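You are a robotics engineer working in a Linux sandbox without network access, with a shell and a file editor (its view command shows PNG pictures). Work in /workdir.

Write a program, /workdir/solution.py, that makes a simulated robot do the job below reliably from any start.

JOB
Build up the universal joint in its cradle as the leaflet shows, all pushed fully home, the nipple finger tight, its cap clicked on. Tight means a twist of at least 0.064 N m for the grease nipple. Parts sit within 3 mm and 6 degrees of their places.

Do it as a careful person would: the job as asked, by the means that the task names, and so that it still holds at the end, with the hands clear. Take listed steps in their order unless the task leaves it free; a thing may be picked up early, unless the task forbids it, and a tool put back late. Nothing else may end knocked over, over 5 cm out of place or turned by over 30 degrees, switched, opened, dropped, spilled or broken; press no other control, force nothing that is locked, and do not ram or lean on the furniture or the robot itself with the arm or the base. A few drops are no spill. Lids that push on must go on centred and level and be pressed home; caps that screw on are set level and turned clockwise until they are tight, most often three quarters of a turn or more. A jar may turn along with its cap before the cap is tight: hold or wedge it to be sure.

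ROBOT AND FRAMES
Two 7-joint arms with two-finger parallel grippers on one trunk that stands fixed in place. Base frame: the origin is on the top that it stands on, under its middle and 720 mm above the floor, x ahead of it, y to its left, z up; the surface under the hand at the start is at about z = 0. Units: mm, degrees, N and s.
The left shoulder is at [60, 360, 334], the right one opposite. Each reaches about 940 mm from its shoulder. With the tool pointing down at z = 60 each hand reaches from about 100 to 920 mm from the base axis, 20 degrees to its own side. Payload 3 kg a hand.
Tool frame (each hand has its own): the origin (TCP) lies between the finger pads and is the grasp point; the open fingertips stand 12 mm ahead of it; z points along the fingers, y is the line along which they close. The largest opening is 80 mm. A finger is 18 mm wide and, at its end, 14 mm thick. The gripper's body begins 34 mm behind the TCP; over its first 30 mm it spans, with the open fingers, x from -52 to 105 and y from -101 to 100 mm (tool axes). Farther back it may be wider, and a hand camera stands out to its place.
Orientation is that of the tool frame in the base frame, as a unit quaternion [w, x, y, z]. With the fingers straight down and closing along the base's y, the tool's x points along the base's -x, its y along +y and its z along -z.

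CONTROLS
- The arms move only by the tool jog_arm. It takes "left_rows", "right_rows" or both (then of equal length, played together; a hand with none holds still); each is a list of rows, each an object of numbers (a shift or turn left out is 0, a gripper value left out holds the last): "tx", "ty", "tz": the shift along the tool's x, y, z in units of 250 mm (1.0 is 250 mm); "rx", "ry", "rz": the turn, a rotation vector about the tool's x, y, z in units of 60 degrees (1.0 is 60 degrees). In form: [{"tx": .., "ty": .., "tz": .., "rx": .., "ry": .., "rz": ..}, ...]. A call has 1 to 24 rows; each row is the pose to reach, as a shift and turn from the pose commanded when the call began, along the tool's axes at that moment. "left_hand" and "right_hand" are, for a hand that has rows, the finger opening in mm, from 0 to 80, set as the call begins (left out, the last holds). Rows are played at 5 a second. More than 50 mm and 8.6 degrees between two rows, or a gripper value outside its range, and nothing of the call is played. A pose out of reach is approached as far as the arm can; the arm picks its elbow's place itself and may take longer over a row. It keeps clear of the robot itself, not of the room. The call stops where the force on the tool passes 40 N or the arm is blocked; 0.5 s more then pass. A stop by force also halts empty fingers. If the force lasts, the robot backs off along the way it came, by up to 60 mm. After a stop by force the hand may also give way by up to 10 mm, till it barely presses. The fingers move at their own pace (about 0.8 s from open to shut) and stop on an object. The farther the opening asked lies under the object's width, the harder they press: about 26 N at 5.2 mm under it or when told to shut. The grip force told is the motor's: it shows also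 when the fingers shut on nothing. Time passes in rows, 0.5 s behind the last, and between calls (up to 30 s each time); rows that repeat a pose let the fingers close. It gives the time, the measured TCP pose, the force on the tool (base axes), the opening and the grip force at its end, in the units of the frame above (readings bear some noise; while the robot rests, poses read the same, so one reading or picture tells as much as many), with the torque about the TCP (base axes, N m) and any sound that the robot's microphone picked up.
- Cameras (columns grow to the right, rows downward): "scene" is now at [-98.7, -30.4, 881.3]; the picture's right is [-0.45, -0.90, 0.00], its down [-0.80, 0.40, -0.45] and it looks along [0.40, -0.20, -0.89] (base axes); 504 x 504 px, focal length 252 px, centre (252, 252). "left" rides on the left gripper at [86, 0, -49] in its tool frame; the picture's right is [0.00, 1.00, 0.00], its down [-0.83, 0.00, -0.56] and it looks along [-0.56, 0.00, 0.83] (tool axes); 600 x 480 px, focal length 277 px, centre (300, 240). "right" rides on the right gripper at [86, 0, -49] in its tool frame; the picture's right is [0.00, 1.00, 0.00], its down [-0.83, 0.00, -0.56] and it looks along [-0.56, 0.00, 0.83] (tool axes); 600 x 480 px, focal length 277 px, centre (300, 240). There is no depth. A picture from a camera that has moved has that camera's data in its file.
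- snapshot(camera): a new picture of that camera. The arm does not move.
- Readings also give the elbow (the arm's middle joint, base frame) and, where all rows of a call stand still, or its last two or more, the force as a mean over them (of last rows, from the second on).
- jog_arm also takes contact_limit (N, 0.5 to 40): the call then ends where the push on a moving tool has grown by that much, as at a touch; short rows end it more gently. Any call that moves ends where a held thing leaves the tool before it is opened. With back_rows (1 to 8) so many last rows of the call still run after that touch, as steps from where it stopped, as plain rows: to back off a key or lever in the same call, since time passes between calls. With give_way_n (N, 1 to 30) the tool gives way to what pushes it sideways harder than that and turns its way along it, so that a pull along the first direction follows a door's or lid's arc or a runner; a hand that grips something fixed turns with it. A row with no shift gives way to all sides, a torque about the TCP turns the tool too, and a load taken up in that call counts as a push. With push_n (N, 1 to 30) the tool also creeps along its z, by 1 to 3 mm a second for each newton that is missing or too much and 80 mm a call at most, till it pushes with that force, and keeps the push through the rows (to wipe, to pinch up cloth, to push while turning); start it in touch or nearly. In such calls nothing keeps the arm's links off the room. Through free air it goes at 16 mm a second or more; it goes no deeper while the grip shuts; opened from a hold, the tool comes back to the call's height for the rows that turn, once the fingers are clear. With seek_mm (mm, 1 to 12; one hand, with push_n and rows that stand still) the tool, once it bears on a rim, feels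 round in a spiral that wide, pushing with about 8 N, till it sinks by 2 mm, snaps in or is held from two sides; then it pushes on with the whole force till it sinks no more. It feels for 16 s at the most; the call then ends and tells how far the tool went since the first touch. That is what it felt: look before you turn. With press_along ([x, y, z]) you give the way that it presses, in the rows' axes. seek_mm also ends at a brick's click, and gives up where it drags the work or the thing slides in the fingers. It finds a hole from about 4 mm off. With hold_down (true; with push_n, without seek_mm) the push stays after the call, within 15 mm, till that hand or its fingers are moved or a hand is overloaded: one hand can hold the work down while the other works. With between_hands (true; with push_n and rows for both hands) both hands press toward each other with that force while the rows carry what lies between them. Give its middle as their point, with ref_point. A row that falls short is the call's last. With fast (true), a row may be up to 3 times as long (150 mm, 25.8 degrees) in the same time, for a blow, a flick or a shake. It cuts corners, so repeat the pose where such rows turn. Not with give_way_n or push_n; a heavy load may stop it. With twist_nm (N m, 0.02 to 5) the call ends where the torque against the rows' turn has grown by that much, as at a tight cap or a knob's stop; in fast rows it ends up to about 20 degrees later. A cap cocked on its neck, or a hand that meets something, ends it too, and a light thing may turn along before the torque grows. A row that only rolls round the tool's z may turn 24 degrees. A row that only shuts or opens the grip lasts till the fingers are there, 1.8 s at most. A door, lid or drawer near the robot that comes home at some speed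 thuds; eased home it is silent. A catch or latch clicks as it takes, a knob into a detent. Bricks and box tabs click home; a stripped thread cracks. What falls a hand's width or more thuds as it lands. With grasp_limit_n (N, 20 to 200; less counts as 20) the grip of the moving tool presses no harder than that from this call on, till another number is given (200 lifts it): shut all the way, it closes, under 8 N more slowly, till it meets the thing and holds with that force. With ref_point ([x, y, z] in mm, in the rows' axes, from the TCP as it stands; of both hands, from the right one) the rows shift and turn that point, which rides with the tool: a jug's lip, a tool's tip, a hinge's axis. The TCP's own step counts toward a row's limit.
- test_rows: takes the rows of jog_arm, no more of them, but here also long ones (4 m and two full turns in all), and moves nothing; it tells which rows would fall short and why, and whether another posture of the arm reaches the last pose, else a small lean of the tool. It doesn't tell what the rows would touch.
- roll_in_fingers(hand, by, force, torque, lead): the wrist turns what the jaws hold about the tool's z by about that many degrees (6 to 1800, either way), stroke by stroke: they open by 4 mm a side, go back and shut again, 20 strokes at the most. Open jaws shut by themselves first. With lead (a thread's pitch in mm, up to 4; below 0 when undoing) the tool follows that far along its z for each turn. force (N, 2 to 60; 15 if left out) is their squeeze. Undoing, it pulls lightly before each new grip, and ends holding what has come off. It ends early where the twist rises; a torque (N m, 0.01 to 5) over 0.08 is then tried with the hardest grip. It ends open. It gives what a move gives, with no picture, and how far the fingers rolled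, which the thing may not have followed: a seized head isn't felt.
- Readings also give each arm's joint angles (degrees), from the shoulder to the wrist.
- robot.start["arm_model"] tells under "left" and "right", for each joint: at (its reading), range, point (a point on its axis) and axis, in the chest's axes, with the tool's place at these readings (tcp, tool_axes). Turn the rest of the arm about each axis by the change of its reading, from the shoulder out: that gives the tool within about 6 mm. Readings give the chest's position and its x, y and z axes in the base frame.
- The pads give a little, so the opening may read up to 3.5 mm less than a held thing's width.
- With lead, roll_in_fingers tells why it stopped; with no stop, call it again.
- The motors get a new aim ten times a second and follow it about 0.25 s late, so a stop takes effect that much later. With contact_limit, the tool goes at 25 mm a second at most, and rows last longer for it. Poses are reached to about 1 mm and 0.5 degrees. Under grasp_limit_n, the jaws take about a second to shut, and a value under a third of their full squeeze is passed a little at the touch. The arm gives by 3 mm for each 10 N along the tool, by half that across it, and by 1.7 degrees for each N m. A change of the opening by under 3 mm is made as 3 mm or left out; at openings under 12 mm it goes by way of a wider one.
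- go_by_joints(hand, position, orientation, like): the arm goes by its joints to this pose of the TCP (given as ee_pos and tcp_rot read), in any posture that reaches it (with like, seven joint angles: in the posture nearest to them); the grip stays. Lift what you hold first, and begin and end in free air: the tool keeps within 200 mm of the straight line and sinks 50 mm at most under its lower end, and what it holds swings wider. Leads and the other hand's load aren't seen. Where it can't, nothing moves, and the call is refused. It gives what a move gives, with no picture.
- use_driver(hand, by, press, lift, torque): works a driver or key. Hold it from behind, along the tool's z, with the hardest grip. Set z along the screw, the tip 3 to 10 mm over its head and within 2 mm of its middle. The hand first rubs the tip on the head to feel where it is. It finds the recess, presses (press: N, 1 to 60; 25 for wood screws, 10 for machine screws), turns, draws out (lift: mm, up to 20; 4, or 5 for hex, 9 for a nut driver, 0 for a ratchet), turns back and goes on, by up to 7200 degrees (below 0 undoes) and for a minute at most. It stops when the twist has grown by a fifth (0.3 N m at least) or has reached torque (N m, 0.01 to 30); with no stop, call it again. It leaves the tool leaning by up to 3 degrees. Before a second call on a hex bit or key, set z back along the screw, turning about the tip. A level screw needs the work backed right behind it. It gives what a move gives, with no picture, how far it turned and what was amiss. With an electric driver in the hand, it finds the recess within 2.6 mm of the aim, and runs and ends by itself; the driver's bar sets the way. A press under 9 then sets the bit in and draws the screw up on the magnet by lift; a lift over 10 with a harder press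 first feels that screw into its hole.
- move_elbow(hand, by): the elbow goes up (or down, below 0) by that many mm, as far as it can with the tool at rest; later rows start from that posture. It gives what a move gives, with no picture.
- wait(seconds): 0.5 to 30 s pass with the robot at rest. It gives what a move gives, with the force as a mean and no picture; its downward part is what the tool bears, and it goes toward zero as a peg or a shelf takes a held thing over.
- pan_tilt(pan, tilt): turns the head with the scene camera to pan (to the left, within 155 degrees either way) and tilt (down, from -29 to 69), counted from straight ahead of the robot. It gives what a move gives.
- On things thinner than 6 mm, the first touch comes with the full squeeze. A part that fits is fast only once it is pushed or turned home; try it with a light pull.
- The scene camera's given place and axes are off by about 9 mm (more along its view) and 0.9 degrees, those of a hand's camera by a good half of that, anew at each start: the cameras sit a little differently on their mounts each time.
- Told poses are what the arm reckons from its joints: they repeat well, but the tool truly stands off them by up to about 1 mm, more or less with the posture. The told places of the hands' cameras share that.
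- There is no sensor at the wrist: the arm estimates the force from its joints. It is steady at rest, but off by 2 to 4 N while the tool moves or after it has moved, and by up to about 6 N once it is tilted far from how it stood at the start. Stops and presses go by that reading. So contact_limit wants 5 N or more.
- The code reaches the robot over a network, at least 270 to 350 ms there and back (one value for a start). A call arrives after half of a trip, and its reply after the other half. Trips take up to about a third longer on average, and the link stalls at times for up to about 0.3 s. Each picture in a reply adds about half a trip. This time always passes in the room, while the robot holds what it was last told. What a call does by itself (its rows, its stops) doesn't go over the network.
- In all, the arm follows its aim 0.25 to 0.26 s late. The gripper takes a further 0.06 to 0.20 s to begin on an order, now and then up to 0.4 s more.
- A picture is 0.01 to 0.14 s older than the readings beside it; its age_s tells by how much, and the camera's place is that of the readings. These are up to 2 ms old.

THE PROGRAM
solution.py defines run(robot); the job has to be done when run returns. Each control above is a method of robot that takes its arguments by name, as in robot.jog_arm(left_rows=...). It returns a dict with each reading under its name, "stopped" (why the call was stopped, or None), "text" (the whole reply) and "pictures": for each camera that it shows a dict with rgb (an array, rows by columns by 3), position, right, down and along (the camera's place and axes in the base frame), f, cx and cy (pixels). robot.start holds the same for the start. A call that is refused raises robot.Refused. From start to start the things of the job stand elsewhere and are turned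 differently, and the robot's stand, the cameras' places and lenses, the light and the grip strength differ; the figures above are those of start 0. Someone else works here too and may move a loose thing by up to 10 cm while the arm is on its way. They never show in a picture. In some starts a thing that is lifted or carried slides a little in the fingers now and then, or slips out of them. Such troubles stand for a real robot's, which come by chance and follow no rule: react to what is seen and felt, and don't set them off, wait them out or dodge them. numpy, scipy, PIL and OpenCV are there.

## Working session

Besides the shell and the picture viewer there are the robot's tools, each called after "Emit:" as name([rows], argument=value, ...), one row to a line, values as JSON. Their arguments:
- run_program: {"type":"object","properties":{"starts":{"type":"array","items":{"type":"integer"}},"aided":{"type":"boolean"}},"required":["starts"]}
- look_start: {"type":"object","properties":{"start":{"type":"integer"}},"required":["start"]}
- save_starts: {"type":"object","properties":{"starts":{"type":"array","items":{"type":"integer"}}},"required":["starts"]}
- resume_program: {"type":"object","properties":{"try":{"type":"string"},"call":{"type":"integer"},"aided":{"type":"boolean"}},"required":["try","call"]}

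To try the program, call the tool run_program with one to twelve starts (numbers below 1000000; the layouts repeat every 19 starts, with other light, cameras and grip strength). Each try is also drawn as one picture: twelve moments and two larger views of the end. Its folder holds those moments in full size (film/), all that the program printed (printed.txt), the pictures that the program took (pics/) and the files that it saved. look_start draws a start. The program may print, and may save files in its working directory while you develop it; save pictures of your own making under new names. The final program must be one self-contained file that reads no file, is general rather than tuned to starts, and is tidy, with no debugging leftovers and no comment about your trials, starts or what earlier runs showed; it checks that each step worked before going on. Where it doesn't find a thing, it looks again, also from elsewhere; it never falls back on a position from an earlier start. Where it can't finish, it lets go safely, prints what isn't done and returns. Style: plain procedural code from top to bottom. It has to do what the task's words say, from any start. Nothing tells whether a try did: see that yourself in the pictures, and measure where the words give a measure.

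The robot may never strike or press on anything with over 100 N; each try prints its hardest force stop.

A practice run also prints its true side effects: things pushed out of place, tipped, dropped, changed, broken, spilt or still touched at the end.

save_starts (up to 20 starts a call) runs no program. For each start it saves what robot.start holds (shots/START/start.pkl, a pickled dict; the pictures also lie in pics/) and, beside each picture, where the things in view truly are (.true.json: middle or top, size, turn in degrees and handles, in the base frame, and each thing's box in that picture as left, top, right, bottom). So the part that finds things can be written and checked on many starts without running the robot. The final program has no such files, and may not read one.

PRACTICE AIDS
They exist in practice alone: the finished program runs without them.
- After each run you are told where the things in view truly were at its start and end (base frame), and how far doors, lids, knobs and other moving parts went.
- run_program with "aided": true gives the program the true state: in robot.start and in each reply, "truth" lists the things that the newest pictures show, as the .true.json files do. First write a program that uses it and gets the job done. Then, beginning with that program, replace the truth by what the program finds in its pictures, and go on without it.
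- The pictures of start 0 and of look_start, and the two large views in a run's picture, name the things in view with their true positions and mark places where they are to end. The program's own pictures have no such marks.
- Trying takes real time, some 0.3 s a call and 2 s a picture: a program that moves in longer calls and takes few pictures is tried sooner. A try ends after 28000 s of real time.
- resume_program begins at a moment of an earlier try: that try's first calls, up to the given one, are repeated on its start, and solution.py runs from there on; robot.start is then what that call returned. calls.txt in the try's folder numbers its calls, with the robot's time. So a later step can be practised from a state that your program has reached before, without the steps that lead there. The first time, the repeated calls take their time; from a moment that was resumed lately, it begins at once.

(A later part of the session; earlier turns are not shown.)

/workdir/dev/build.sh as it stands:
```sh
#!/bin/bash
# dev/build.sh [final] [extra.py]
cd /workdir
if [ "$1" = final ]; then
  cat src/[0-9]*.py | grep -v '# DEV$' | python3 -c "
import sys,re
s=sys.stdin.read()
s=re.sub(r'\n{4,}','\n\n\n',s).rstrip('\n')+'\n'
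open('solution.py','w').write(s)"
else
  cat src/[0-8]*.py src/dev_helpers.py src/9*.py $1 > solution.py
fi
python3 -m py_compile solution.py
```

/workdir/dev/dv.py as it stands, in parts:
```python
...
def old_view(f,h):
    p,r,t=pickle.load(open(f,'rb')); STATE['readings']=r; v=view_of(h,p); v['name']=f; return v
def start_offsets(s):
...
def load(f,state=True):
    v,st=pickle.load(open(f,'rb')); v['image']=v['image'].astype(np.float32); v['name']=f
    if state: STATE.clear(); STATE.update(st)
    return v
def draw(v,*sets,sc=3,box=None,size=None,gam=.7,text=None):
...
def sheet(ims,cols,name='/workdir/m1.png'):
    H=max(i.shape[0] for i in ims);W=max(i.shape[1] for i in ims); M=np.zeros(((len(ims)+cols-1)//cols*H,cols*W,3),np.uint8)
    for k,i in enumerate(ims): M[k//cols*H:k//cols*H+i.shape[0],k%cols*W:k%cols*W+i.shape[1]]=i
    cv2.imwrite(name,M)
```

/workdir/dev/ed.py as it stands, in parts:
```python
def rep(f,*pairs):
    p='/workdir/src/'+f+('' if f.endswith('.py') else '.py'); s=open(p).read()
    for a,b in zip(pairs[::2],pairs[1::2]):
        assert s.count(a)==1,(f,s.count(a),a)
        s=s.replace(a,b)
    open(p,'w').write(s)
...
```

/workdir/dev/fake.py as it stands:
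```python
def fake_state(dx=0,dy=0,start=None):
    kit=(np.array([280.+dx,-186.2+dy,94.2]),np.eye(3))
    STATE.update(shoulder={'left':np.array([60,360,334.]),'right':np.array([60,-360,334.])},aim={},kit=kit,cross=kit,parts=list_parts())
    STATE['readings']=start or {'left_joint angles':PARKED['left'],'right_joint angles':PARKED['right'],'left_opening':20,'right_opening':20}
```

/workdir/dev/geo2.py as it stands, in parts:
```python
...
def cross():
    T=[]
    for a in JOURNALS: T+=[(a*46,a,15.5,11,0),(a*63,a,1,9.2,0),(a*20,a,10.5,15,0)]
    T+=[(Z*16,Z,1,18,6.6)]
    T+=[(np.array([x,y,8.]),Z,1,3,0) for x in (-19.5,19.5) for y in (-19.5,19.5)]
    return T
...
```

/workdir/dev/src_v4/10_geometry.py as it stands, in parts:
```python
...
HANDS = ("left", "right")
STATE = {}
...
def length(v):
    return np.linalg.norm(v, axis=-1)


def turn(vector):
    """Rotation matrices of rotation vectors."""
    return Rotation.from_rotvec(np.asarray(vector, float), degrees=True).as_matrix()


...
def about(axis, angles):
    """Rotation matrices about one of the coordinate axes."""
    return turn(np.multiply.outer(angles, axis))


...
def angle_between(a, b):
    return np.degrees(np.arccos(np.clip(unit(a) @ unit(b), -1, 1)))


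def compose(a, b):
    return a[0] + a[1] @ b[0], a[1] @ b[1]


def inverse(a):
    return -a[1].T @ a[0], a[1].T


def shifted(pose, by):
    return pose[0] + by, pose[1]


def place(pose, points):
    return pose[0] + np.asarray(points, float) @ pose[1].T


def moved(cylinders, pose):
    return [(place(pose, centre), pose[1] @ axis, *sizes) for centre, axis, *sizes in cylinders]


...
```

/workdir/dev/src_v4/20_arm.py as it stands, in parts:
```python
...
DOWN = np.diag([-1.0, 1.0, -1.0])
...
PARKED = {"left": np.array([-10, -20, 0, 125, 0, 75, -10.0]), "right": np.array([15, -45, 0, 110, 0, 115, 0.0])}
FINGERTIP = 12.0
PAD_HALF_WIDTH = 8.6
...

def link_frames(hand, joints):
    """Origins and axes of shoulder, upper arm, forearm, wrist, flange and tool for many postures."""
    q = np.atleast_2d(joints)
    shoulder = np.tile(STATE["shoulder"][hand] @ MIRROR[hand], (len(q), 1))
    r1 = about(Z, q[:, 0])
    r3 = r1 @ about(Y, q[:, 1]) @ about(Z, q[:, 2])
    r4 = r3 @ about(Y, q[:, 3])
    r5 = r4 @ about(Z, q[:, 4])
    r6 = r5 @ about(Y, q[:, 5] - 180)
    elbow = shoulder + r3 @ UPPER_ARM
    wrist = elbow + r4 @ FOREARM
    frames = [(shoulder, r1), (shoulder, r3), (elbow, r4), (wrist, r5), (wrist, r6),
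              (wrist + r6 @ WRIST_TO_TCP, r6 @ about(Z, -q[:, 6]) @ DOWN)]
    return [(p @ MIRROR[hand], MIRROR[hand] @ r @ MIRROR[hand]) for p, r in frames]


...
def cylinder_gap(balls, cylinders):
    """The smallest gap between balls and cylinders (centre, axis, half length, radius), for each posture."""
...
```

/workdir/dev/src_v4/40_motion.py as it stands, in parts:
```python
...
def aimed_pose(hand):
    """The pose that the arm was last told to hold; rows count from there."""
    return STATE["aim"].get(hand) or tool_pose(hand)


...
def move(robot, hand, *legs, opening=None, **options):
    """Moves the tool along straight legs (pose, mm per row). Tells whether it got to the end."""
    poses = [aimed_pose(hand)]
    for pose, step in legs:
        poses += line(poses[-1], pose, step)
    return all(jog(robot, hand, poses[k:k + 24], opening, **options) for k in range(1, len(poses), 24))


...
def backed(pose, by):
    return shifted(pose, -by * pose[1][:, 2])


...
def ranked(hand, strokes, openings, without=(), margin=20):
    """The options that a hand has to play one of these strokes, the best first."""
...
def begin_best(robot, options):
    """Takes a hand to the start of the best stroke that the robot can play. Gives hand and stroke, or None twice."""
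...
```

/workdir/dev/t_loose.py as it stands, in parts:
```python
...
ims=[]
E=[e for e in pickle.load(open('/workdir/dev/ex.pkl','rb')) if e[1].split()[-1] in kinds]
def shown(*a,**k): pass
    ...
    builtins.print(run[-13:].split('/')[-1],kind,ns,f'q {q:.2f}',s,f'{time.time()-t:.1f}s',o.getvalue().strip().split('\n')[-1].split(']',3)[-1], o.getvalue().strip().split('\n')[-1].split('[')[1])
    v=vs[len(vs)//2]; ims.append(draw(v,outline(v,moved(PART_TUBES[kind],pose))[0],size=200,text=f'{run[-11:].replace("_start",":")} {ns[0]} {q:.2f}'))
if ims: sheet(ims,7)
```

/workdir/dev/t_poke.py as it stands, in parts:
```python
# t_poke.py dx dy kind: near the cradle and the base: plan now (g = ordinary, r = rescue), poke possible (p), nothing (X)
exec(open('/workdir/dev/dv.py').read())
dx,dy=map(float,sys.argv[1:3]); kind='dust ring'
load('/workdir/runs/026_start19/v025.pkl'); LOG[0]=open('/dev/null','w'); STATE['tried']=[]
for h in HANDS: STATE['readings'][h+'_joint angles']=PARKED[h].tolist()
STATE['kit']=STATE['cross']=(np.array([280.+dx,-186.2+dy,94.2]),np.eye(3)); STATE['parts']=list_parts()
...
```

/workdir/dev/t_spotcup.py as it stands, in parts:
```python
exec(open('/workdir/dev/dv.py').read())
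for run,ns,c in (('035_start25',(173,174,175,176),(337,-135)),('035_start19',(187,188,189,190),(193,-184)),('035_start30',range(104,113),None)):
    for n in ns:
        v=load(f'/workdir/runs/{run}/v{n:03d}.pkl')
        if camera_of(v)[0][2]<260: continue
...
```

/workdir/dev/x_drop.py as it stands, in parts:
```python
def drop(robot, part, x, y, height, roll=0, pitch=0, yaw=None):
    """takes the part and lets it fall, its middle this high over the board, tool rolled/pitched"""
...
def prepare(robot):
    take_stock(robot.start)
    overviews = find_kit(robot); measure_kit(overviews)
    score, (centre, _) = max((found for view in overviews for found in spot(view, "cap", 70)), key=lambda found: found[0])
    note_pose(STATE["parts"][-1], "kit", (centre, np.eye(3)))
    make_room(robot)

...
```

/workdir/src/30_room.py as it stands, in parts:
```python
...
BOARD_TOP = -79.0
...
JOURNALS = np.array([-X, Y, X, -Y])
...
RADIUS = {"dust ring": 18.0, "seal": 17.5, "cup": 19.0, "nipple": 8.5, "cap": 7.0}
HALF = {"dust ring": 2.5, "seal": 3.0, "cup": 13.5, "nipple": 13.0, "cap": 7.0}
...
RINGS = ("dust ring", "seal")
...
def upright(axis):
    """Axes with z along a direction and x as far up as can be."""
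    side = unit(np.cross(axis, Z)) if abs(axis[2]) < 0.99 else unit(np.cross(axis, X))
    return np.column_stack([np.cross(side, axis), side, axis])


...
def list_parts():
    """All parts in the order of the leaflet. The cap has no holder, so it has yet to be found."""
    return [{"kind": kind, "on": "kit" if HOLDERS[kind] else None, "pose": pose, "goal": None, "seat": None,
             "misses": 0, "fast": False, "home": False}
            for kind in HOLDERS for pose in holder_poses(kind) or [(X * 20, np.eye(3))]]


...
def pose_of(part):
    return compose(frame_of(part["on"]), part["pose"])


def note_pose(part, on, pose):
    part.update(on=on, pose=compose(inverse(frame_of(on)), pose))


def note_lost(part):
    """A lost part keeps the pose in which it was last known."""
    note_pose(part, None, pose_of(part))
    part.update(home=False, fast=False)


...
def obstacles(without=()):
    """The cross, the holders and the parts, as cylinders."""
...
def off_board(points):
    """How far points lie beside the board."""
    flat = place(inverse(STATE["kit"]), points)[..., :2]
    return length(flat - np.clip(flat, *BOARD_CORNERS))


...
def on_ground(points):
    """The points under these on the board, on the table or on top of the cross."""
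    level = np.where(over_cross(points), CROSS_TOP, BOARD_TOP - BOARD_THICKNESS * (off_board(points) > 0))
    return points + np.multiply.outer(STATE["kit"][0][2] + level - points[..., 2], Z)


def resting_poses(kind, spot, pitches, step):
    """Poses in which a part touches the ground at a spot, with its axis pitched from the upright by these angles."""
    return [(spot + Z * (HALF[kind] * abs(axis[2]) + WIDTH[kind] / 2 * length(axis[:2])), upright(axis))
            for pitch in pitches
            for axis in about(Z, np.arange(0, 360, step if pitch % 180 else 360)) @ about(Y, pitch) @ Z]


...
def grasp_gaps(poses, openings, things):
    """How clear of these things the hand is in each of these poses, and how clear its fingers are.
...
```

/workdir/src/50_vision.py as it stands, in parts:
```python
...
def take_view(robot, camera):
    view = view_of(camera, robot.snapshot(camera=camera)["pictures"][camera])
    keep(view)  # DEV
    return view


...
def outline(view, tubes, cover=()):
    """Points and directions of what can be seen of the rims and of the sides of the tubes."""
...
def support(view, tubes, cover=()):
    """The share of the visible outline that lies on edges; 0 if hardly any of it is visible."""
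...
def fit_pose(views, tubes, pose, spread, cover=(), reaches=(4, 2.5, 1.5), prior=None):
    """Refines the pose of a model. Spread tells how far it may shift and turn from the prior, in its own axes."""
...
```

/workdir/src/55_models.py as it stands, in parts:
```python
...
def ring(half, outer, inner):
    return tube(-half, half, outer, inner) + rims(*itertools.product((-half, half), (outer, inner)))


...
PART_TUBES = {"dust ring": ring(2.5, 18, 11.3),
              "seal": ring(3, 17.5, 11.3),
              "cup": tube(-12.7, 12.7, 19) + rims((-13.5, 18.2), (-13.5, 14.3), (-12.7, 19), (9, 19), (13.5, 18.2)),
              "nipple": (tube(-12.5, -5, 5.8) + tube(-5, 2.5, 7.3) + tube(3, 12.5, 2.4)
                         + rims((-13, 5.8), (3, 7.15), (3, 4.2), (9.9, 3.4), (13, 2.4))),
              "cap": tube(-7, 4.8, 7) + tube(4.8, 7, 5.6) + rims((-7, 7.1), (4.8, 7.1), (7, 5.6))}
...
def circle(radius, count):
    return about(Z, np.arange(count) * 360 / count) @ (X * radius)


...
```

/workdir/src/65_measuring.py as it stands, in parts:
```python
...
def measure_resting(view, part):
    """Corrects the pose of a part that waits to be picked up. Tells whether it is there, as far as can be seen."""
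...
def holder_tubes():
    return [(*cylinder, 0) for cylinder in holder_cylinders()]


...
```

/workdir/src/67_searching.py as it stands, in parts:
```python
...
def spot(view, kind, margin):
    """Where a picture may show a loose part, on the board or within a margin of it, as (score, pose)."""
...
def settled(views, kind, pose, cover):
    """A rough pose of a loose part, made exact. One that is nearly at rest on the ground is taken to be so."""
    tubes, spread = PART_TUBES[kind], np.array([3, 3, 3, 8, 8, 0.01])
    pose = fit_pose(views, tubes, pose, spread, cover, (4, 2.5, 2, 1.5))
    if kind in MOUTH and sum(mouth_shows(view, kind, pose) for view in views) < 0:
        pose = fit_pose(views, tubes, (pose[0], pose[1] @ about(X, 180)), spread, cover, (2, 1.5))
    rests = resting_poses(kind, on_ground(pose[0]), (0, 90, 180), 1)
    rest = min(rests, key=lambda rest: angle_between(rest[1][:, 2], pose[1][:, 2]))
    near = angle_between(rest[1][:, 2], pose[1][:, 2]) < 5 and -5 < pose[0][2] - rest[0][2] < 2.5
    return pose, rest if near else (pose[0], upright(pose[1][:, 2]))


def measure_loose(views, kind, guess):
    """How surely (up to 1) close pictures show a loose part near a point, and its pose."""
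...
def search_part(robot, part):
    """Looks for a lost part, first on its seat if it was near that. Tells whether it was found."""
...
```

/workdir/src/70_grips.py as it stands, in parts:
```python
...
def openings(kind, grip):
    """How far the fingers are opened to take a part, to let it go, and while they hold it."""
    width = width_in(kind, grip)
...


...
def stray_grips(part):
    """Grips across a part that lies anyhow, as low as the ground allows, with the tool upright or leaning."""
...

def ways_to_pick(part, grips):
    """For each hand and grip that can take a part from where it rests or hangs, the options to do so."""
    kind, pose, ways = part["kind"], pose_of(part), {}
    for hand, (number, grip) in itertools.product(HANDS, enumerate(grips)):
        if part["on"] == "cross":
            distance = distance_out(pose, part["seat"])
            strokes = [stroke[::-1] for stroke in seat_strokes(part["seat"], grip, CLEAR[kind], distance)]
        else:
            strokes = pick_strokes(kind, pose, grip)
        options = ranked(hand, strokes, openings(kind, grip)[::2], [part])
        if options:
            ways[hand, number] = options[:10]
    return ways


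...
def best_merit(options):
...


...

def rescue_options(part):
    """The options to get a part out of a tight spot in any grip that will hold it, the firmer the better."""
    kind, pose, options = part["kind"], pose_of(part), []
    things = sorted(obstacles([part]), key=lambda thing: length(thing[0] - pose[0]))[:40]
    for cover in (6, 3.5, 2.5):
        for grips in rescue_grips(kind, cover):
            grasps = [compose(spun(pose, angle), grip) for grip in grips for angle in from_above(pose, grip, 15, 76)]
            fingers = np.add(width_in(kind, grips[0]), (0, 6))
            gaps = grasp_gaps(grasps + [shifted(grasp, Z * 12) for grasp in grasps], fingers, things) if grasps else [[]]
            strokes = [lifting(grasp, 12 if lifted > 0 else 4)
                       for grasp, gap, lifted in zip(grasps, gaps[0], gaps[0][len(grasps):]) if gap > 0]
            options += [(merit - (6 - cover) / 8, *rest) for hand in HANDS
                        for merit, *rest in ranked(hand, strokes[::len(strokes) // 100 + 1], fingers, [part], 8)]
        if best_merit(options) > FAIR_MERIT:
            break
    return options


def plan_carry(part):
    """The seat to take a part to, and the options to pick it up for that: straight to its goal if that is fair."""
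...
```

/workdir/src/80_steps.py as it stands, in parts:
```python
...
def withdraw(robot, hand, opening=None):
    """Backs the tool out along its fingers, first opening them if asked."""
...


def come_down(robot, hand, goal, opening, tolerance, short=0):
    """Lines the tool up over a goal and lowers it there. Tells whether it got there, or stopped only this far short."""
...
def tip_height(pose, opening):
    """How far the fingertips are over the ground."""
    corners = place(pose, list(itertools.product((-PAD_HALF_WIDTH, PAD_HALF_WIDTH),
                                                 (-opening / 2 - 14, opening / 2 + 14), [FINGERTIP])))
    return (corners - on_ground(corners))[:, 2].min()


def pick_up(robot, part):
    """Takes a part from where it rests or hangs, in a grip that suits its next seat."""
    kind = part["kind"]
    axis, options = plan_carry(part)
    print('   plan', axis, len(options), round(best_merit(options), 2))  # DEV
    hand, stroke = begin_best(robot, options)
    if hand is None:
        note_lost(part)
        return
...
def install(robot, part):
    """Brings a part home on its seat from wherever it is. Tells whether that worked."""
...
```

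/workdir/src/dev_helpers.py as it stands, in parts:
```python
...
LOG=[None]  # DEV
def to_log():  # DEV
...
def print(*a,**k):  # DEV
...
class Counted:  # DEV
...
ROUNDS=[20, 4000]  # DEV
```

View /workdir/m1.png

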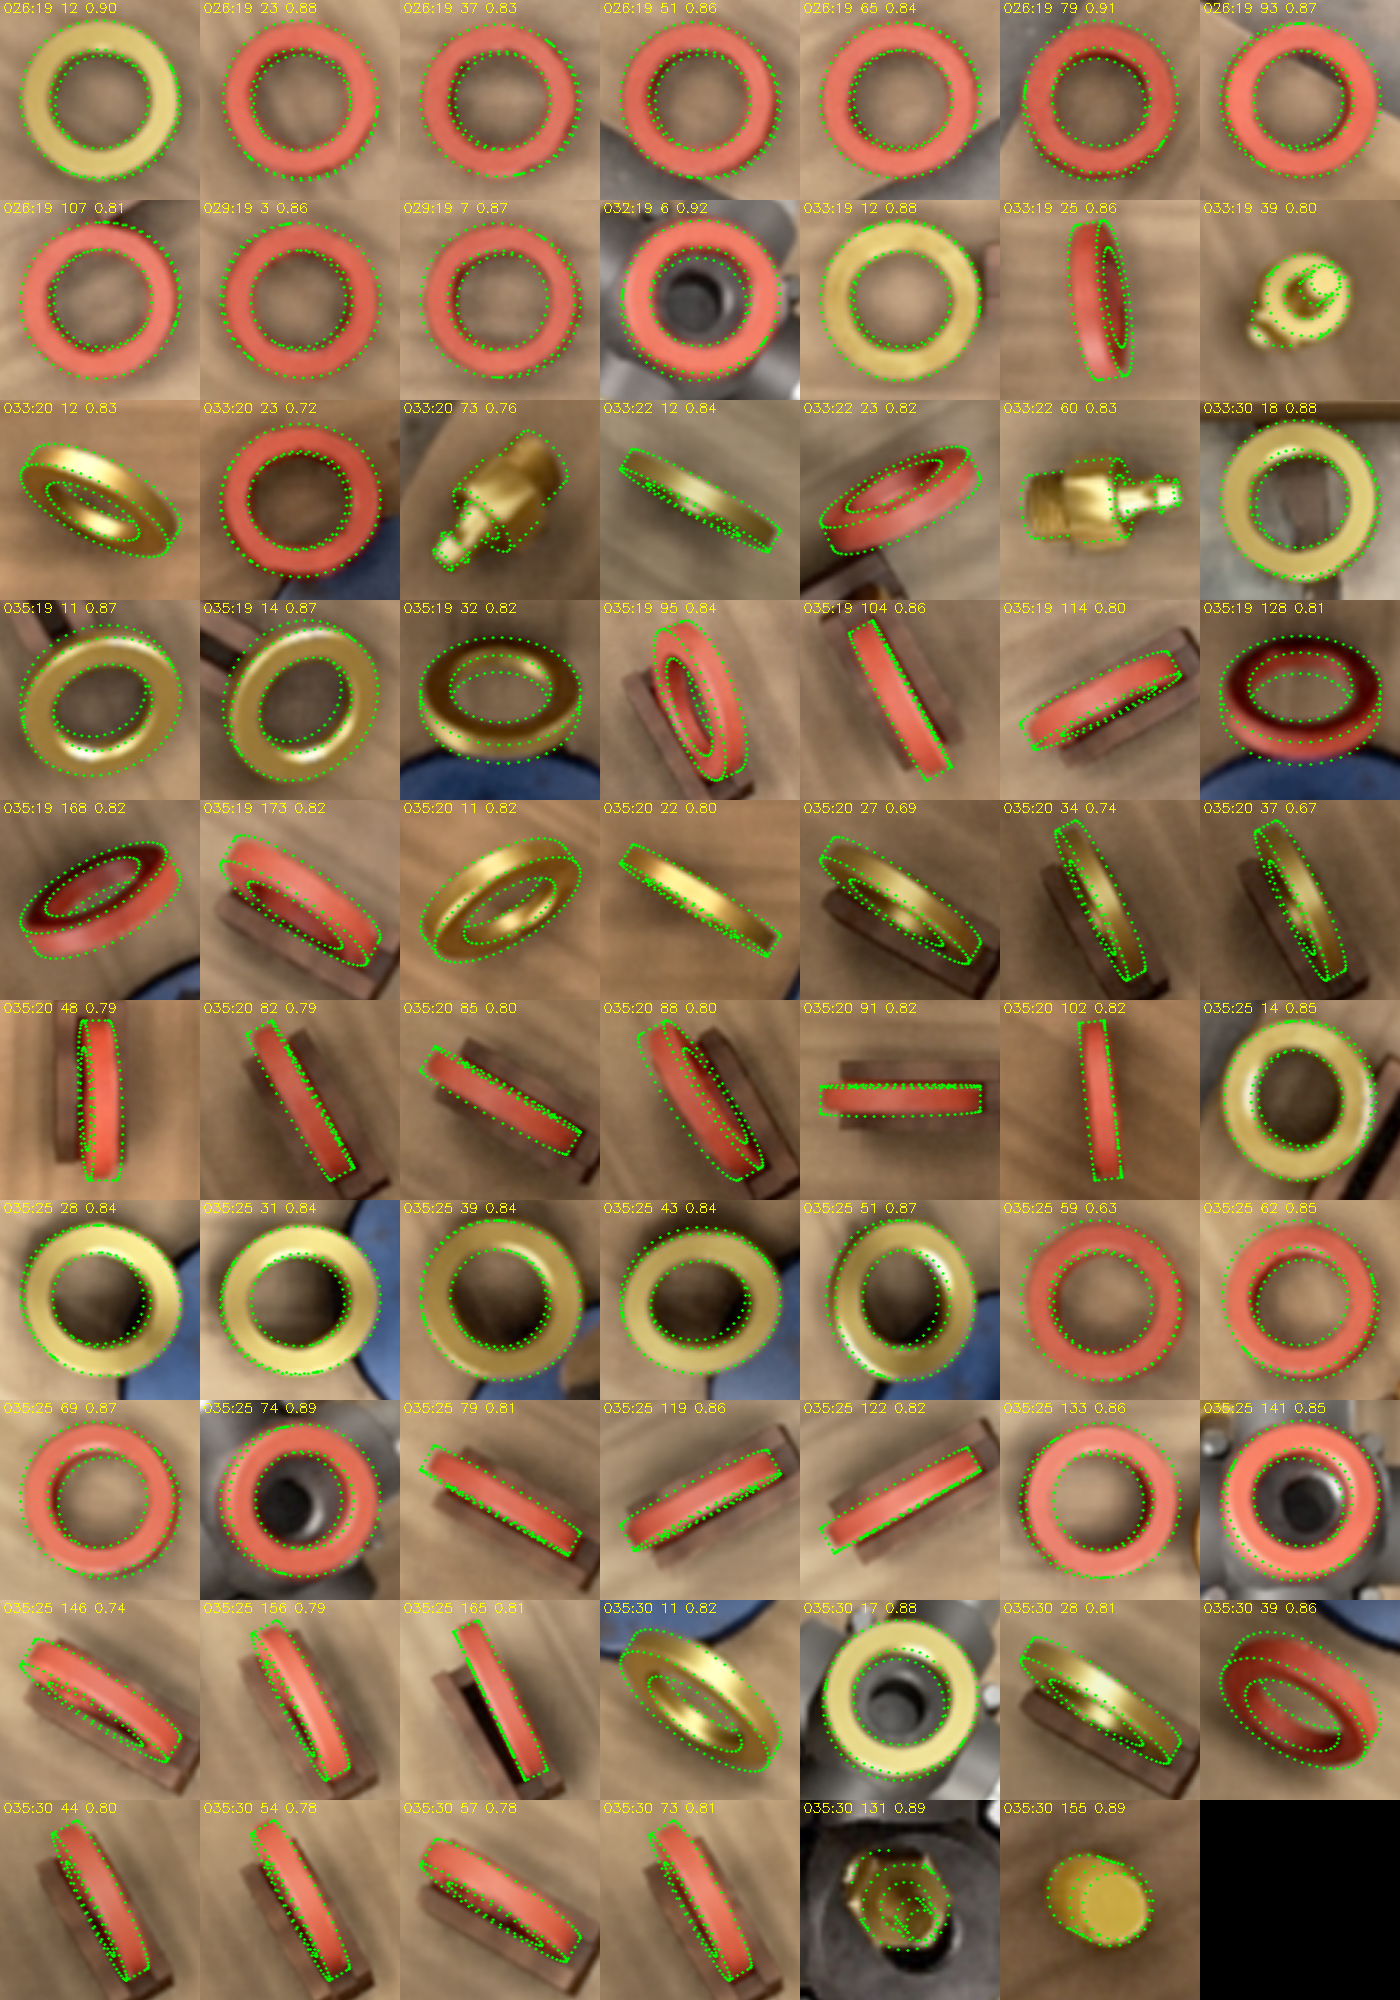

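```bash
cd /workdir; cat > dev/t_neg.py <<'EOF'
exec(open('/workdir/dev/dv.py').read())
import builtins,io,contextlib
E=pickle.load(open('/workdir/dev/ex.pkl','rb'))
want=[('035_start30',68),('031_start19',12),('035_start25',136),('035_start19',73),('033_start30',68),('035_start19',88),('033_start22',64),('033_start20',88),('033_start20',17),('035_start20',67)]
def shown(*a,**k): pass
ims=[]
for run,kind,guess,ns,_,truth in E:
    if (run.split('/')[-1],ns[0]) not in want: continue
    vs=[load(f'{run}/v{n:03d}.pkl') for n in ns]
    with contextlib.redirect_stdout(io.StringIO()) as o: q,pose=measure_loose(vs,kind,np.array(guess))
    builtins.print(run[-11:],kind,ns,round(q,2),guess,pose[0].round(1),truth)
    v=vs[len(vs)//2]; ims.append(draw(v,outline(v,moved(PART_TUBES[kind],pose))[0],size=200,text=f'{run[-11:].replace("_start",":")} {ns[0]} {q:.2f}'))
sheet(ims,5)
EOF
cat > dev/t_seal.py <<'EOF'
exec(open('/workdir/dev/dv.py').read())
import builtins,io,contextlib
E=pickle.load(open('/workdir/dev/ex.pkl','rb'))
def shown(*a,**k): pass
cases=[]
for run,kind,guess,ns,_,truth in E:
    tr=[t for t in truth if 'seal' in t[0] and length((np.array(t[1])-guess)[:2])<25]
    if kind=='seal' and tr and (tr[0][3] in (0,180,90)): cases.append((run,ns,tr[0]))
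for half,outer,inner in [(3,17.5,11.3),(3,17.5,10.8),(3,17.5,10.4),(3,17.2,10.8),(2.7,17.2,11.0),(2.5,17.5,11.3),(2.5,17.2,11.3),(3,17.2,11.3)]:
    out=[]
    for run,ns,tr in cases:
        vs=[load(f'{run}/v{n:03d}.pkl') for n in ns]
        ax=about(Z,tr[2])@about(X,tr[3])@Z; tubes=ring(half,outer,inner); cover=holder_tubes()
        pose=fit_pose(vs,tubes,(np.array(tr[1],float),upright(ax)),np.array([3,3,3,8,8,.01]),cover,(4,2.5,2,1.5))
        out.append((tr[3]==90,angle_between(pose[1][:,2],ax),pose[0][2]-tr[1][2],np.mean([support(v,moved(tubes,pose),cover) for v in vs])))
    out=np.array(out,float)
    builtins.print(half,outer,inner,'flat',out[out[:,0]==0][:,1:].mean(0).round(2),'edge',out[out[:,0]==1][:,1:].mean(0).round(2),len(out),flush=True)
EOF
python3 dev/t_seal.py > /tmp/seal.txt 2>&1 & python3 dev/t_neg.py | cut -c1-250; wait; cat /tmp/seal.txt
```

```text
031_start19 seal [12, 13] 0.86 [290.0, -170.0, 33.0] [ 281.8 -171.5  114.6] [('joint board', [300.0, -186.0, 50.0], -90.0, 0)]
033_start20 seal [17, 18] 0.76 [372.0, -207.0, 25.0] [ 384.1 -231.1   21.6] [('rubber seal', [384.0, -231.0, 21.0], 69.0, 12)]
033_start20 cap [88, 89] 0.78 [463.0, -354.0, 26.0] [ 462.8 -355.1   22.6] []
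033_start22 nipple [64, 65] 0.79 [442.0, -255.0, 26.0] [ 441.2 -255.2   23.3] []
033_start30 nipple [68, 69] 0.82 [307.0, -280.0, 26.0] [ 306.4 -280.5   29. ] []
035_start19 dust ring [73, 74, 75] 0.82 [281.0, -257.0, 26.0] [ 280.3 -256.4   33.7] []
035_start19 dust ring [88, 89, 90] 0.81 [282.0, -256.0, 26.0] [ 279.4 -256.8   33.8] []
035_start20 seal [67, 68, 69] 0.63 [310.0, -13.0, 33.0] [312.4 -10.   33.1] [('rubber seal', [313.0, -7.0, 33.0], -90.0, 90)]
035_start25 seal [136, 137, 138] 0.82 [326.0, -332.0, 19.0] [ 326.5 -331.4   18.6] []
035_start30 seal [68, 69, 70] 0.9 [240.0, -192.0, 26.0] [ 241.4 -194.4   33.6] []
3 17.5 11.3 flat [ 3.86 -1.    0.79] edge [ 1.23 -0.96  0.76] 39
3 17.5 10.8 flat [ 5.64 -0.7   0.69] edge [ 1.25 -1.05  0.74] 39
3 17.5 10.4 flat [7.29 0.01 0.61] edge [ 1.35 -1.07  0.75] 39
3 17.2 10.8 flat [ 4.65 -0.42  0.73] edge [ 1.32 -0.69  0.77] 39
2.7 17.2 11.0 flat [ 3.72 -0.29  0.79] edge [ 1.45 -0.23  0.8 ] 39
2.5 17.5 11.3 flat [ 3.18 -0.6   0.81] edge [ 1.42 -0.26  0.79] 39
2.5 17.2 11.3 flat [ 2.7  -0.43  0.85] edge [1.25 0.07 0.8 ] 39
3 17.2 11.3 flat [ 3.05 -0.66  0.84] edge [ 1.23 -0.62  0.79] 39
```

View /workdir/m1.png

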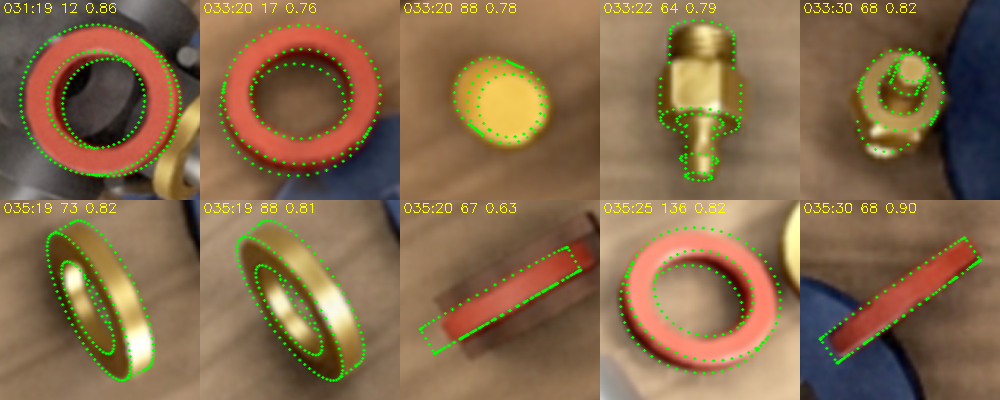

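```bash
cd /workdir; cp -r src dev/src_v5; cat dev/ed.py; python3 - <<'EOF'
exec(open('/workdir/dev/ed.py').read())
rep('src/67_searching.py','near = angle_between(rest[1][:, 2], pose[1][:, 2]) < 5 and','near = angle_between(rest[1][:, 2], pose[1][:, 2]) < 8 and')
EOF
grep -n "near = angle" src/67_searching.py
```

```text
def rep(f,*pairs):
    p='/workdir/src/'+f+('' if f.endswith('.py') else '.py'); s=open(p).read()
    for a,b in zip(pairs[::2],pairs[1::2]):
        assert s.count(a)==1,(f,s.count(a),a)
        s=s.replace(a,b)
    open(p,'w').write(s)
def cut(f,start,end,new):
    p='/workdir/src/'+f+('' if f.endswith('.py') else '.py'); s=open(p).read()
    assert s.count(start)==1,(f,s.count(start),start)
    i=s.index(start); j=s.index(end,i+1) if end else len(s)
    open(p,'w').write(s[:i]+new+s[j:])
43:    near = angle_between(rest[1][:, 2], pose[1][:, 2]) < 5 and -5 < pose[0][2] - rest[0][2] < 2.5Traceback (most recent call last):
  File "<stdin>", line 2, in <module>
  File "<string>", line 2, in rep
FileNotFoundError: [Errno 2] No such file or directory: '/workdir/src/src/67_searching.py'
```

```bash
cd /workdir; python3 - <<'EOF'
exec(open('/workdir/dev/ed.py').read())
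rep('67_searching','near = angle_between(rest[1][:, 2], pose[1][:, 2]) < 5 and','near = angle_between(rest[1][:, 2], pose[1][:, 2]) < 8 and')
rep('70_grips','''def rescue_options(part):
    """The options to get a part out of a tight spot in any grip that will hold it, the firmer the better."""
    kind, pose, options = part["kind"], pose_of(part), []
    things = sorted(obstacles([part]), key=lambda thing: length(thing[0] - pose[0]))[:40]
''','''def things_round(part):
    centre = pose_of(part)[0]
    return sorted(obstacles([part]), key=lambda thing: length(thing[0] - centre))[:40]


def open_ways(part):
    """Shifts along the board that nothing bars, each with the merit of picking the part up there, the best first."""
    centre, ways = pose_of(part)[0], []
    for way in circle(45, 12):
        end = resting_poses(part["kind"], on_ground(centre + way), [0], 360)[0]
        path = np.linspace(on_ground(centre + way * 0.4), on_ground(end[0]), 4)[None] + Z * 8
        if (off_board(np.vstack([centre, end[0] + circle(15, 4)])).max() == 0
                and cylinder_gap((path, np.full(4, RADIUS[part["kind"]] - 3)), things_round(part)) > 0):
            there = {**part, "pose": compose(inverse(STATE["kit"]), end)}
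            picking = ways_to_pick(there, stray_grips(there)[::2], [part])
            ways.append((best_merit(sum(picking.values(), [])), way))
    return sorted(ways, key=lambda way: -way[0])


def drag_options(part):
    """The options to press a corner of the open fingers on a part and draw it out of a tight spot."""
    kind, (centre, axes), options = part["kind"], pose_of(part), []
    tops = [2 * centre - on_ground(centre)]
    if kind in RINGS and abs(axes[2, 2]) > 0.7:
        tops = place((centre, axes), circle(15, 12) + Z * HALF[kind] * np.sign(axes[2, 2]))
    presses = []
    for yaw, pitch, roll in itertools.product(range(0, 360, 15), range(-65, 66, 10), (-30, -15, -3, 3, 15, 30)):
        tool = about(Z, yaw) @ DOWN @ about(Y, pitch) @ about(X, roll)
        corner = min(fingertips(80) @ tool.T, key=lambda point: point[2])
        presses.append((min(tops, key=lambda top: top @ (tool[:, 2] + corner / 200)) - corner, tool))
    presses = [press for press, gap in zip(presses, grasp_gaps(presses, [80], things_round(part))[0]) if gap > 0]
    for worth, way in open_ways(part):
        strokes = [[backed(shifted(press, Z * 5), 50), press, shifted(press, way), backed(shifted(press, way + Z * 8), 50)]
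                   for press in presses[::len(presses) // 80 + 1]]
        options += [(min(merit, worth), *rest) for hand in HANDS for merit, *rest in ranked(hand, strokes, [80], [part], 8)]
        if best_merit(options) > 0:
            break
    return options


def rescue_options(part):
    """The options to get a part out of a tight spot in any grip that will hold it, the firmer the better."""
    kind, pose, things, options = part["kind"], pose_of(part), things_round(part), []
''')
rep('70_grips','''def ways_to_pick(part, grips):''','''def ways_to_pick(part, grips, without=()):''',
'''openings(kind, grip)[::2], [part])
        if options:
            ways''','''openings(kind, grip)[::2], [part, *without])
        if options:
            ways''')
rep('20_arm','''def link_frames(''','''def fingertips(opening):
    """The outer corners of the ends of the fingers."""
    return np.array([(x * PAD_HALF_WIDTH, y * (opening / 2 + 14), FINGERTIP) for x in (-1, 1) for y in (-1, 1)])


def link_frames(''')
rep('80_steps','''    corners = place(pose, list(itertools.product((-PAD_HALF_WIDTH, PAD_HALF_WIDTH),
                                                 (-opening / 2 - 14, opening / 2 + 14), [FINGERTIP])))
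''','''    corners = place(pose, fingertips(opening))
''')
EOF
dev/build.sh
cat > dev/t_drag.py <<'EOF'
# t_drag.py dx dy
exec(open('/workdir/dev/dv.py').read())
dx,dy=map(float,sys.argv[1:3]); kind='dust ring'
load('/workdir/runs/026_start19/v025.pkl'); LOG[0]=open('/dev/null','w'); STATE['tried']=[]
for h in HANDS: STATE['readings'][h+'_joint angles']=PARKED[h].tolist()
STATE['kit']=STATE['cross']=(np.array([280.+dx,-186.2+dy,94.2]),np.eye(3)); STATE['parts']=list_parts()
part=[p for p in STATE['parts'] if p['kind']==kind][0]; part['goal']=JOURNALS[1]
plain=rescue_options
def rescue_options(part): return []
def report(tag):
    t=time.time(); axis,options=plan_carry(part); t1=time.time(); s=''
    if best_merit(options)<-.2:
        r=plain(part); t2=time.time(); d=drag_options(part); s=f'rescue {best_merit(r):.2f} ({t2-t1:.0f}s) drag {best_merit(d):.2f} ({time.time()-t2:.0f}s)'
        if d:
            o=max(d,key=lambda o:o[0]); s+=f' {o[1]} way {(o[2][2][0]-o[2][1][0]).round()} z {o[2][1][1][:,2].round(2)}'
    builtins.print((dx,dy),tag,round(best_merit(options),2),f'({t1-t:.0f}s)',s,flush=True)
for r,tilt,h in ((54,10,6),):
    for a in range(0,360,30):
        d=about(Z,a)@X; pose=(place(STATE['kit'],d*r+Z*(BOARD_TOP+h)),upright(turn(np.cross(Z,d)*tilt)@Z)); note_pose(part,'kit',pose); report((r,a))
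for x,y in ((-60,-40),(-60,-60),(-80,-40),(-80,-60),(-100,-80),(-100,-160),(-100,-110),(-140,-100)):
    note_pose(part,'kit',resting_poses(kind,on_ground(place(STATE['kit'],[x,y,0])),[0],90)[0]); report((x,y))
EOF
(timeout 560 python3 dev/t_drag.py 0 0 > /tmp/a.txt 2>&1 &); timeout 560 python3 dev/t_drag.py 50 -50 > /tmp/b.txt 2>&1; cat /tmp/a.txt /tmp/b.txt
```

```text
(0.0, 0.0) (54, 0) -2 (0s) rescue -0.09 (1s) drag 0.67 (3s) right way [ 0. 45.  0.] z [-0.67 -0.23 -0.71]
(0.0, 0.0) (54, 30) 0.47 (0s) 
(0.0, 0.0) (54, 60) 0.18 (1s) 
(0.0, 0.0) (54, 90) -2 (0s) rescue -2.00 (2s) drag 0.68 (3s) right way [45.  0.  0.] z [-0.35 -0.61 -0.71]
(0.0, 0.0) (54, 120) -2 (0s) rescue 0.27 (0s) drag 0.59 (2s) left way [-39.  22.   0.] z [ 0.24 -0.52 -0.82]
(0.0, 0.0) (54, 150) -0.37 (1s) rescue 0.20 (1s) drag 0.55 (3s) left way [-22.  39.   0.] z [ 0.11 -0.47 -0.88]
(0.0, 0.0) (54, 180) -2 (0s) rescue -0.95 (1s) drag 0.35 (3s) left way [ 0. 45.  0.] z [ 0.21 -0.57 -0.79]
(0.0, 0.0) (54, 210) -2 (0s) rescue -2.00 (2s) drag -0.13 (6s) right way [-22.  39.   0.] z [ 0.15 -0.86 -0.5 ]
(0.0, 0.0) (54, 240) -2 (0s) rescue -2.00 (1s) drag -2.00 (3s)
(0.0, 0.0) (54, 270) -2 (0s) rescue -2.00 (1s) drag 0.33 (2s) right way [45.  0.  0.] z [-0.79  0.08 -0.61]
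(0.0, 0.0) (54, 300) -0.01 (0s) 
(0.0, 0.0) (54, 330) 0.4 (0s) 
(0.0, 0.0) (-60, -40) -2 (0s) rescue -2.00 (2s) drag -0.37 (8s) left way [-39.  22.   0.] z [-0.2   0.51 -0.84]
(0.0, 0.0) (-60, -60) -2 (0s) rescue -2.00 (1s) drag 0.02 (3s) left way [-39.  22.   0.] z [-0.18  0.2  -0.96]
(50.0, -50.0) (54, 0) -2 (0s) rescue -0.09 (1s) drag 0.67 (3s) right way [ 0. 45.  0.] z [-0.67 -0.23 -0.71]
(50.0, -50.0) (54, 30) 0.46 (0s) 
(50.0, -50.0) (54, 60) 0.17 (1s) 
(50.0, -50.0) (54, 90) -2 (0s) rescue -2.00 (1s) drag 0.68 (2s) right way [45.  0.  0.] z [-0.5  -0.5  -0.71]
(50.0, -50.0) (54, 120) -2 (0s) rescue 0.13 (1s) drag 0.62 (2s) left way [-22.  39.   0.] z [ 0.47 -0.11 -0.88]
(50.0, -50.0) (54, 150) 0.02 (0s) 
(50.0, -50.0) (54, 180) -2 (0s) rescue -0.39 (1s) drag 0.51 (3s) left way [ 0. 45.  0.] z [ 0.61 -0.35 -0.71]
(50.0, -50.0) (54, 210) -2 (0s) rescue -2.00 (2s) drag 0.02 (2s) right way [-22.  39.   0.] z [ 0.15 -0.86 -0.5 ]
(50.0, -50.0) (54, 240) -2 (0s) rescue -0.94 (1s) drag -0.07 (4s) right way [-39. -22.   0.] z [ 0.35  0.61 -0.71]
(50.0, -50.0) (54, 270) -2 (0s) rescue -2.00 (1s) drag 0.56 (2s) right way [45.  0.  0.] z [-0.79  0.08 -0.61]
(50.0, -50.0) (54, 300) 0.25 (0s) 
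(50.0, -50.0) (54, 330) 0.38 (0s) 
(50.0, -50.0) (-60, -40) -2 (0s) rescue -1.00 (2s) drag 0.18 (4s) left way [-22.  39.   0.] z [ 0.09  0.35 -0.93]
(50.0, -50.0) (-60, -60) -2 (0s) rescue -0.12 (2s) drag 0.30 (3s) left way [ 22. -39.   0.] z [ 0.35 -0.1  -0.93]
(50.0, -50.0) (-80, -40) -2 (0s) rescue -2.00 (2s) drag 0.01 (2s) left way [  0. -45.   0.] z [ 0.35 -0.42 -0.84]
(50.0, -50.0) (-80, -60) -2 (1s) rescue 0.03 (2s) drag 0.36 (3s) left way [-22. -39.   0.] z [-0.09 -0.05 -0.99]
(50.0, -50.0) (-100, -80) 0.19 (1s) 
(50.0, -50.0) (-100, -160) 0.04 (1s) 
(50.0, -50.0) (-100, -110) 0.34 (1s) 
(50.0, -50.0) (-140, -100) -0.57 (0s) rescue -0.29 (2s) drag -2.00 (0s)
```

```bash
cd /workdir; python3 - <<'EOF'
exec(open('/workdir/dev/ed.py').read())
rep('80_steps','''def pick_up(robot, part):''','''def drag(robot, part, options):
    """Draws a part out of a tight spot with a fingertip."""
    hand, stroke = begin_best(robot, options)
    if hand is None:
        return
    before = pose_of(part)[0]
    measure_resting(take_view(robot, hand), part)
    press = shifted(stroke[1], pose_of(part)[0] - before)
    if come_down(robot, hand, shifted(press, Z * 5), 80, 1.4):
        move(robot, hand, (shifted(press, -Z * 4), 0.6), contact_limit=6)
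        take_view(robot, hand)  # DEV
        move(robot, hand, (shifted(aimed_pose(hand), stroke[2][0] - stroke[1][0] - Z * 0.7), 3), contact_limit=14)
        take_view(robot, hand)  # DEV
        move(robot, hand, (shifted(aimed_pose(hand), Z * 8), 4))
        withdraw(robot, hand)


def pick_up(robot, part):''')
EOF
cat > dev/x.py <<'EOF'
exec_dummy=None
EOF
cat dev/x_drop.py > dev/x.py; cat >> dev/x.py <<'EOF'

def run(robot):
    robot = Counted(robot); to_log(); ROUNDS[:] = [10, 2000]
    prepare(robot)
    for k, (x, y) in ((0, (46, 27)), (4, (46, -27))):
        part = STATE["parts"][k]; part["goal"] = JOURNALS[1]
        drop(robot, part, x + 25, y, 30, 55, 0)
        for n in range(3):
            if not search_part(robot, part): print('TEST not found'); break
            a = pose_of(part); options = drag_options(part)
            drag(robot, part, options); note_lost(part)
            print('TEST drag', part["kind"], (a[0] - STATE["kit"][0]).round(), a[1][:, 2].round(2), round(best_merit(options), 2), (STATE["tried"][-1][1][:, 2]).round(2),
                  [(np.subtract(t['centre'], a[0]).round().tolist(), t.get('tilt')) for t in robot.snapshot(camera='scene').get('truth') or [] if part["kind"].split()[-1] in t['name'] and length(t['centre'] - a[0]) < 70])
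        install(robot, part)
    print('END', STATE["readings"]["t"])
EOF
dev/build.sh dev/x.py && echo ok
```

```text
ok
```

Emit:
run_program(starts=[19,20], aided=true)

```text
start 19: the program ran to its end; ended at 624 s after 284 calls; force stops 0; side effects: none; picture: runs/036_start19/film.png
truly, at the start (base frame, mm): dust ring middle [205.0, -37.0, 33.0], turned -90.0 degrees; rubber seal middle [205.0, 43.0, 33.0], turned -90.0 degrees; needle cup middle [215.0, -335.0, 34.0], turned -90.0 degrees; rubber seal middle [263.0, 43.0, 33.0], turned -90.0 degrees; needle cup middle [215.0, -415.0, 34.0], turned -90.0 degrees; dust ring middle [321.0, -37.0, 33.0], turned -90.0 degrees; rubber seal middle [321.0, 43.0, 33.0], turned -90.0 degrees; needle cup middle [300.0, -335.0, 34.0], turned -90.0 degrees; dust ring middle [379.0, -37.0, 33.0], turned -90.0 degrees; needle cup middle [300.0, -415.0, 34.0], turned -90.0 degrees; grease nipple middle [385.0, -336.0, 33.0], turned -90.0 degrees; dust cap middle [422.0, -434.0, 22.0], turned 57.0 degrees; leaflet middle [773.0, 29.0, 133.0], turned -94.0 degrees; lorry joint cross middle [280.0, -186.0, 94.0], turned -90.0 degrees; pebble middle [605.0, 34.0, 4.0], turned -71.0 degrees; pebble middle [600.0, -27.0, 5.0], turned 53.0 degrees
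truly, at the end (base frame, mm): dust ring middle [205.0, -37.0, 33.0], turned -90.0 degrees; rubber seal middle [205.0, 43.0, 33.0], turned -90.0 degrees; needle cup middle [215.0, -335.0, 34.0], turned -90.0 degrees; dust ring middle [263.0, -37.0, 33.0], turned -90.0 degrees; rubber seal middle [263.0, 43.0, 33.0], turned -90.0 degrees; needle cup middle [215.0, -415.0, 34.0], turned -90.0 degrees; dust ring middle [321.0, -37.0, 33.0], turned -90.0 degrees; needle cup middle [300.0, -335.0, 34.0], turned -90.0 degrees; dust ring middle [280.0, -153.0, 94.0], turned -180.0 degrees; rubber seal middle [280.0, -147.0, 94.0], turned -180.0 degrees; needle cup middle [300.0, -415.0, 34.0], turned -90.0 degrees; grease nipple middle [385.0, -336.0, 33.0], turned -90.0 degrees; dust cap middle [422.0, -434.0, 22.0], turned 58.0 degrees; lorry joint cross middle [280.0, -186.0, 94.0], turned -90.0 degrees; joint board middle [300.0, -186.0, 50.0], turned -90.0 degrees; flange nut middle [492.0, -225.0, 7.0], turned 0.0 degrees
TEST dropped dust ring [ 351. -159.   46.] [([358.0, -41.0, 23.0], -96.0, 161)]
TEST drag dust ring [ 79. 144. -72.] [-0.32 -0.01  0.95] 0.93 [-0.26 -0.34 -0.91] [([-38.0, 4.0, 10.0], 90), ([-5.0, -2.0, 0.0], 163)]
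TEST drag dust ring [ 75. 142. -73.] [-0.28 -0.01  0.96] 0.88 [-0.23 -0.15 -0.96] [([-34.0, 6.0, 12.0], 90), ([-3.0, 2.0, -3.0], 180)]
TEST drag dust ring [ 73. 144. -76.] [ 0. -0.  1.] 0.84 [ 0.25  0.08 -0.96] [([-32.0, 4.0, 15.0], 90), ([-1.0, 23.0, -0.0], 180)]
TEST dropped seal [ 351. -213.   46.] [([400.0, 43.0, 33.0], -96.0, 90)]
TEST drag seal [120. 229. -61.] [-0.99  0.12  0.  ] 0.94 [ 0.05 -0.09 -0.99] [([0.0, 3.0, -1.0], 90)]
TEST drag seal [120. 234. -61.] [ 0.99 -0.1   0.  ] 0.94 [-0.    0.1  -0.99] [([-1.0, -0.0, -1.0], 90)]
TEST drag seal [119. 231. -61.] [ 1.   -0.09  0.  ] 0.94 [-0.1  -0.   -0.99] [([-1.0, -0.0, -1.0], 90)]
END 623.8

start 20: the program ran to its end; ended at 756 s after 320 calls; force stops 0; side effects: none; picture: runs/036_start20/film.png
truly, at the start (base frame, mm): dust ring middle [255.0, -87.0, 33.0], turned -90.0 degrees; rubber seal middle [255.0, -7.0, 33.0], turned -90.0 degrees; needle cup middle [265.0, -385.0, 34.0], turned -90.0 degrees; dust ring middle [313.0, -87.0, 33.0], turned -90.0 degrees; rubber seal middle [313.0, -7.0, 33.0], turned -90.0 degrees; needle cup middle [265.0, -465.0, 34.0], turned -90.0 degrees; dust ring middle [371.0, -87.0, 33.0], turned -90.0 degrees; rubber seal middle [371.0, -7.0, 33.0], turned -90.0 degrees; needle cup middle [350.0, -385.0, 34.0], turned -90.0 degrees; dust ring middle [429.0, -87.0, 33.0], turned -90.0 degrees; rubber seal middle [429.0, -7.0, 33.0], turned -90.0 degrees; needle cup middle [350.0, -465.0, 34.0], turned -90.0 degrees; grease nipple middle [435.0, -386.0, 33.0], turned -90.0 degrees; dust cap middle [462.0, -355.0, 22.0], turned -31.0 degrees; lorry joint cross middle [330.0, -236.0, 94.0], turned -90.0 degrees; leaflet middle [815.0,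 11.0, 133.0], turned -90.0 degrees
truly, at the end (base frame, mm): dust ring middle [255.0, -87.0, 33.0], turned -90.0 degrees; rubber seal middle [255.0, -7.0, 33.0], turned -90.0 degrees; needle cup middle [265.0, -385.0, 34.0], turned -90.0 degrees; dust ring middle [313.0, -87.0, 33.0], turned -90.0 degrees; rubber seal middle [313.0, -7.0, 33.0], turned -90.0 degrees; needle cup middle [265.0, -465.0, 34.0], turned -90.0 degrees; dust ring middle [371.0, -87.0, 33.0], turned -90.0 degrees; rubber seal middle [371.0, -7.0, 33.0], turned -90.0 degrees; needle cup middle [350.0, -385.0, 34.0], turned -90.0 degrees; dust ring middle [329.0, -203.0, 94.0], turned -179.0 degrees; rubber seal middle [330.0, -197.0, 94.0], turned 1.0 degrees; needle cup middle [350.0, -465.0, 34.0], turned -90.0 degrees; grease nipple middle [435.0, -386.0, 33.0], turned -90.0 degrees; dust cap middle [462.0, -355.0, 22.0], turned -31.0 degrees; lorry joint cross middle [330.0, -236.0, 94.0], turned -89.0 degrees; joint board middle [350.0, -236.0, 50.0], turned -90.0 degrees
TEST dropped dust ring [ 401. -209.   46.] [([429.0, -88.0, 33.0], -91.0, 90)]
TEST drag dust ring [ 99. 148. -61.] [-1.    0.02  0.  ] -2 [ 0.28  0.48 -0.83] [([-59.0, 0.0, -1.0], 90), ([-1.0, -1.0, -1.0], 90)]
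TEST drag dust ring [ 99. 148. -61.] [ 1.   -0.02  0.  ] -2 [ 0.48  0.28 -0.83] [([-59.0, 0.0, -1.0], 90), ([-1.0, -1.0, -1.0], 90)]
TEST drag dust ring [ 99. 148. -61.] [-1.    0.02  0.  ] -2 [-0.   -0.56 -0.83] [([-58.0, -0.0, -1.0], 90), ([0.0, -1.0, -1.0], 90)]
TEST dropped seal [ 401. -263.   46.] [([460.0, -8.0, 18.0], -88.0, 0)]
TEST drag seal [130. 228. -76.] [-0.  0.  1.] 0.94 [ 0.05 -0.09 -0.99] [([-0.0, -0.0, -1.0], 0)]
TEST drag seal [129. 230. -76.] [-0.  0.  1.] 0.94 [-0.05 -0.09 -0.99] [([-1.0, -0.0, -1.0], 0)]
TEST drag seal [128. 228. -76.] [-0.  0.  1.] 0.93 [ 0.05 -0.09 -0.99] [([-1.0, 0.0, -1.0], 0)]
END 755.5
```

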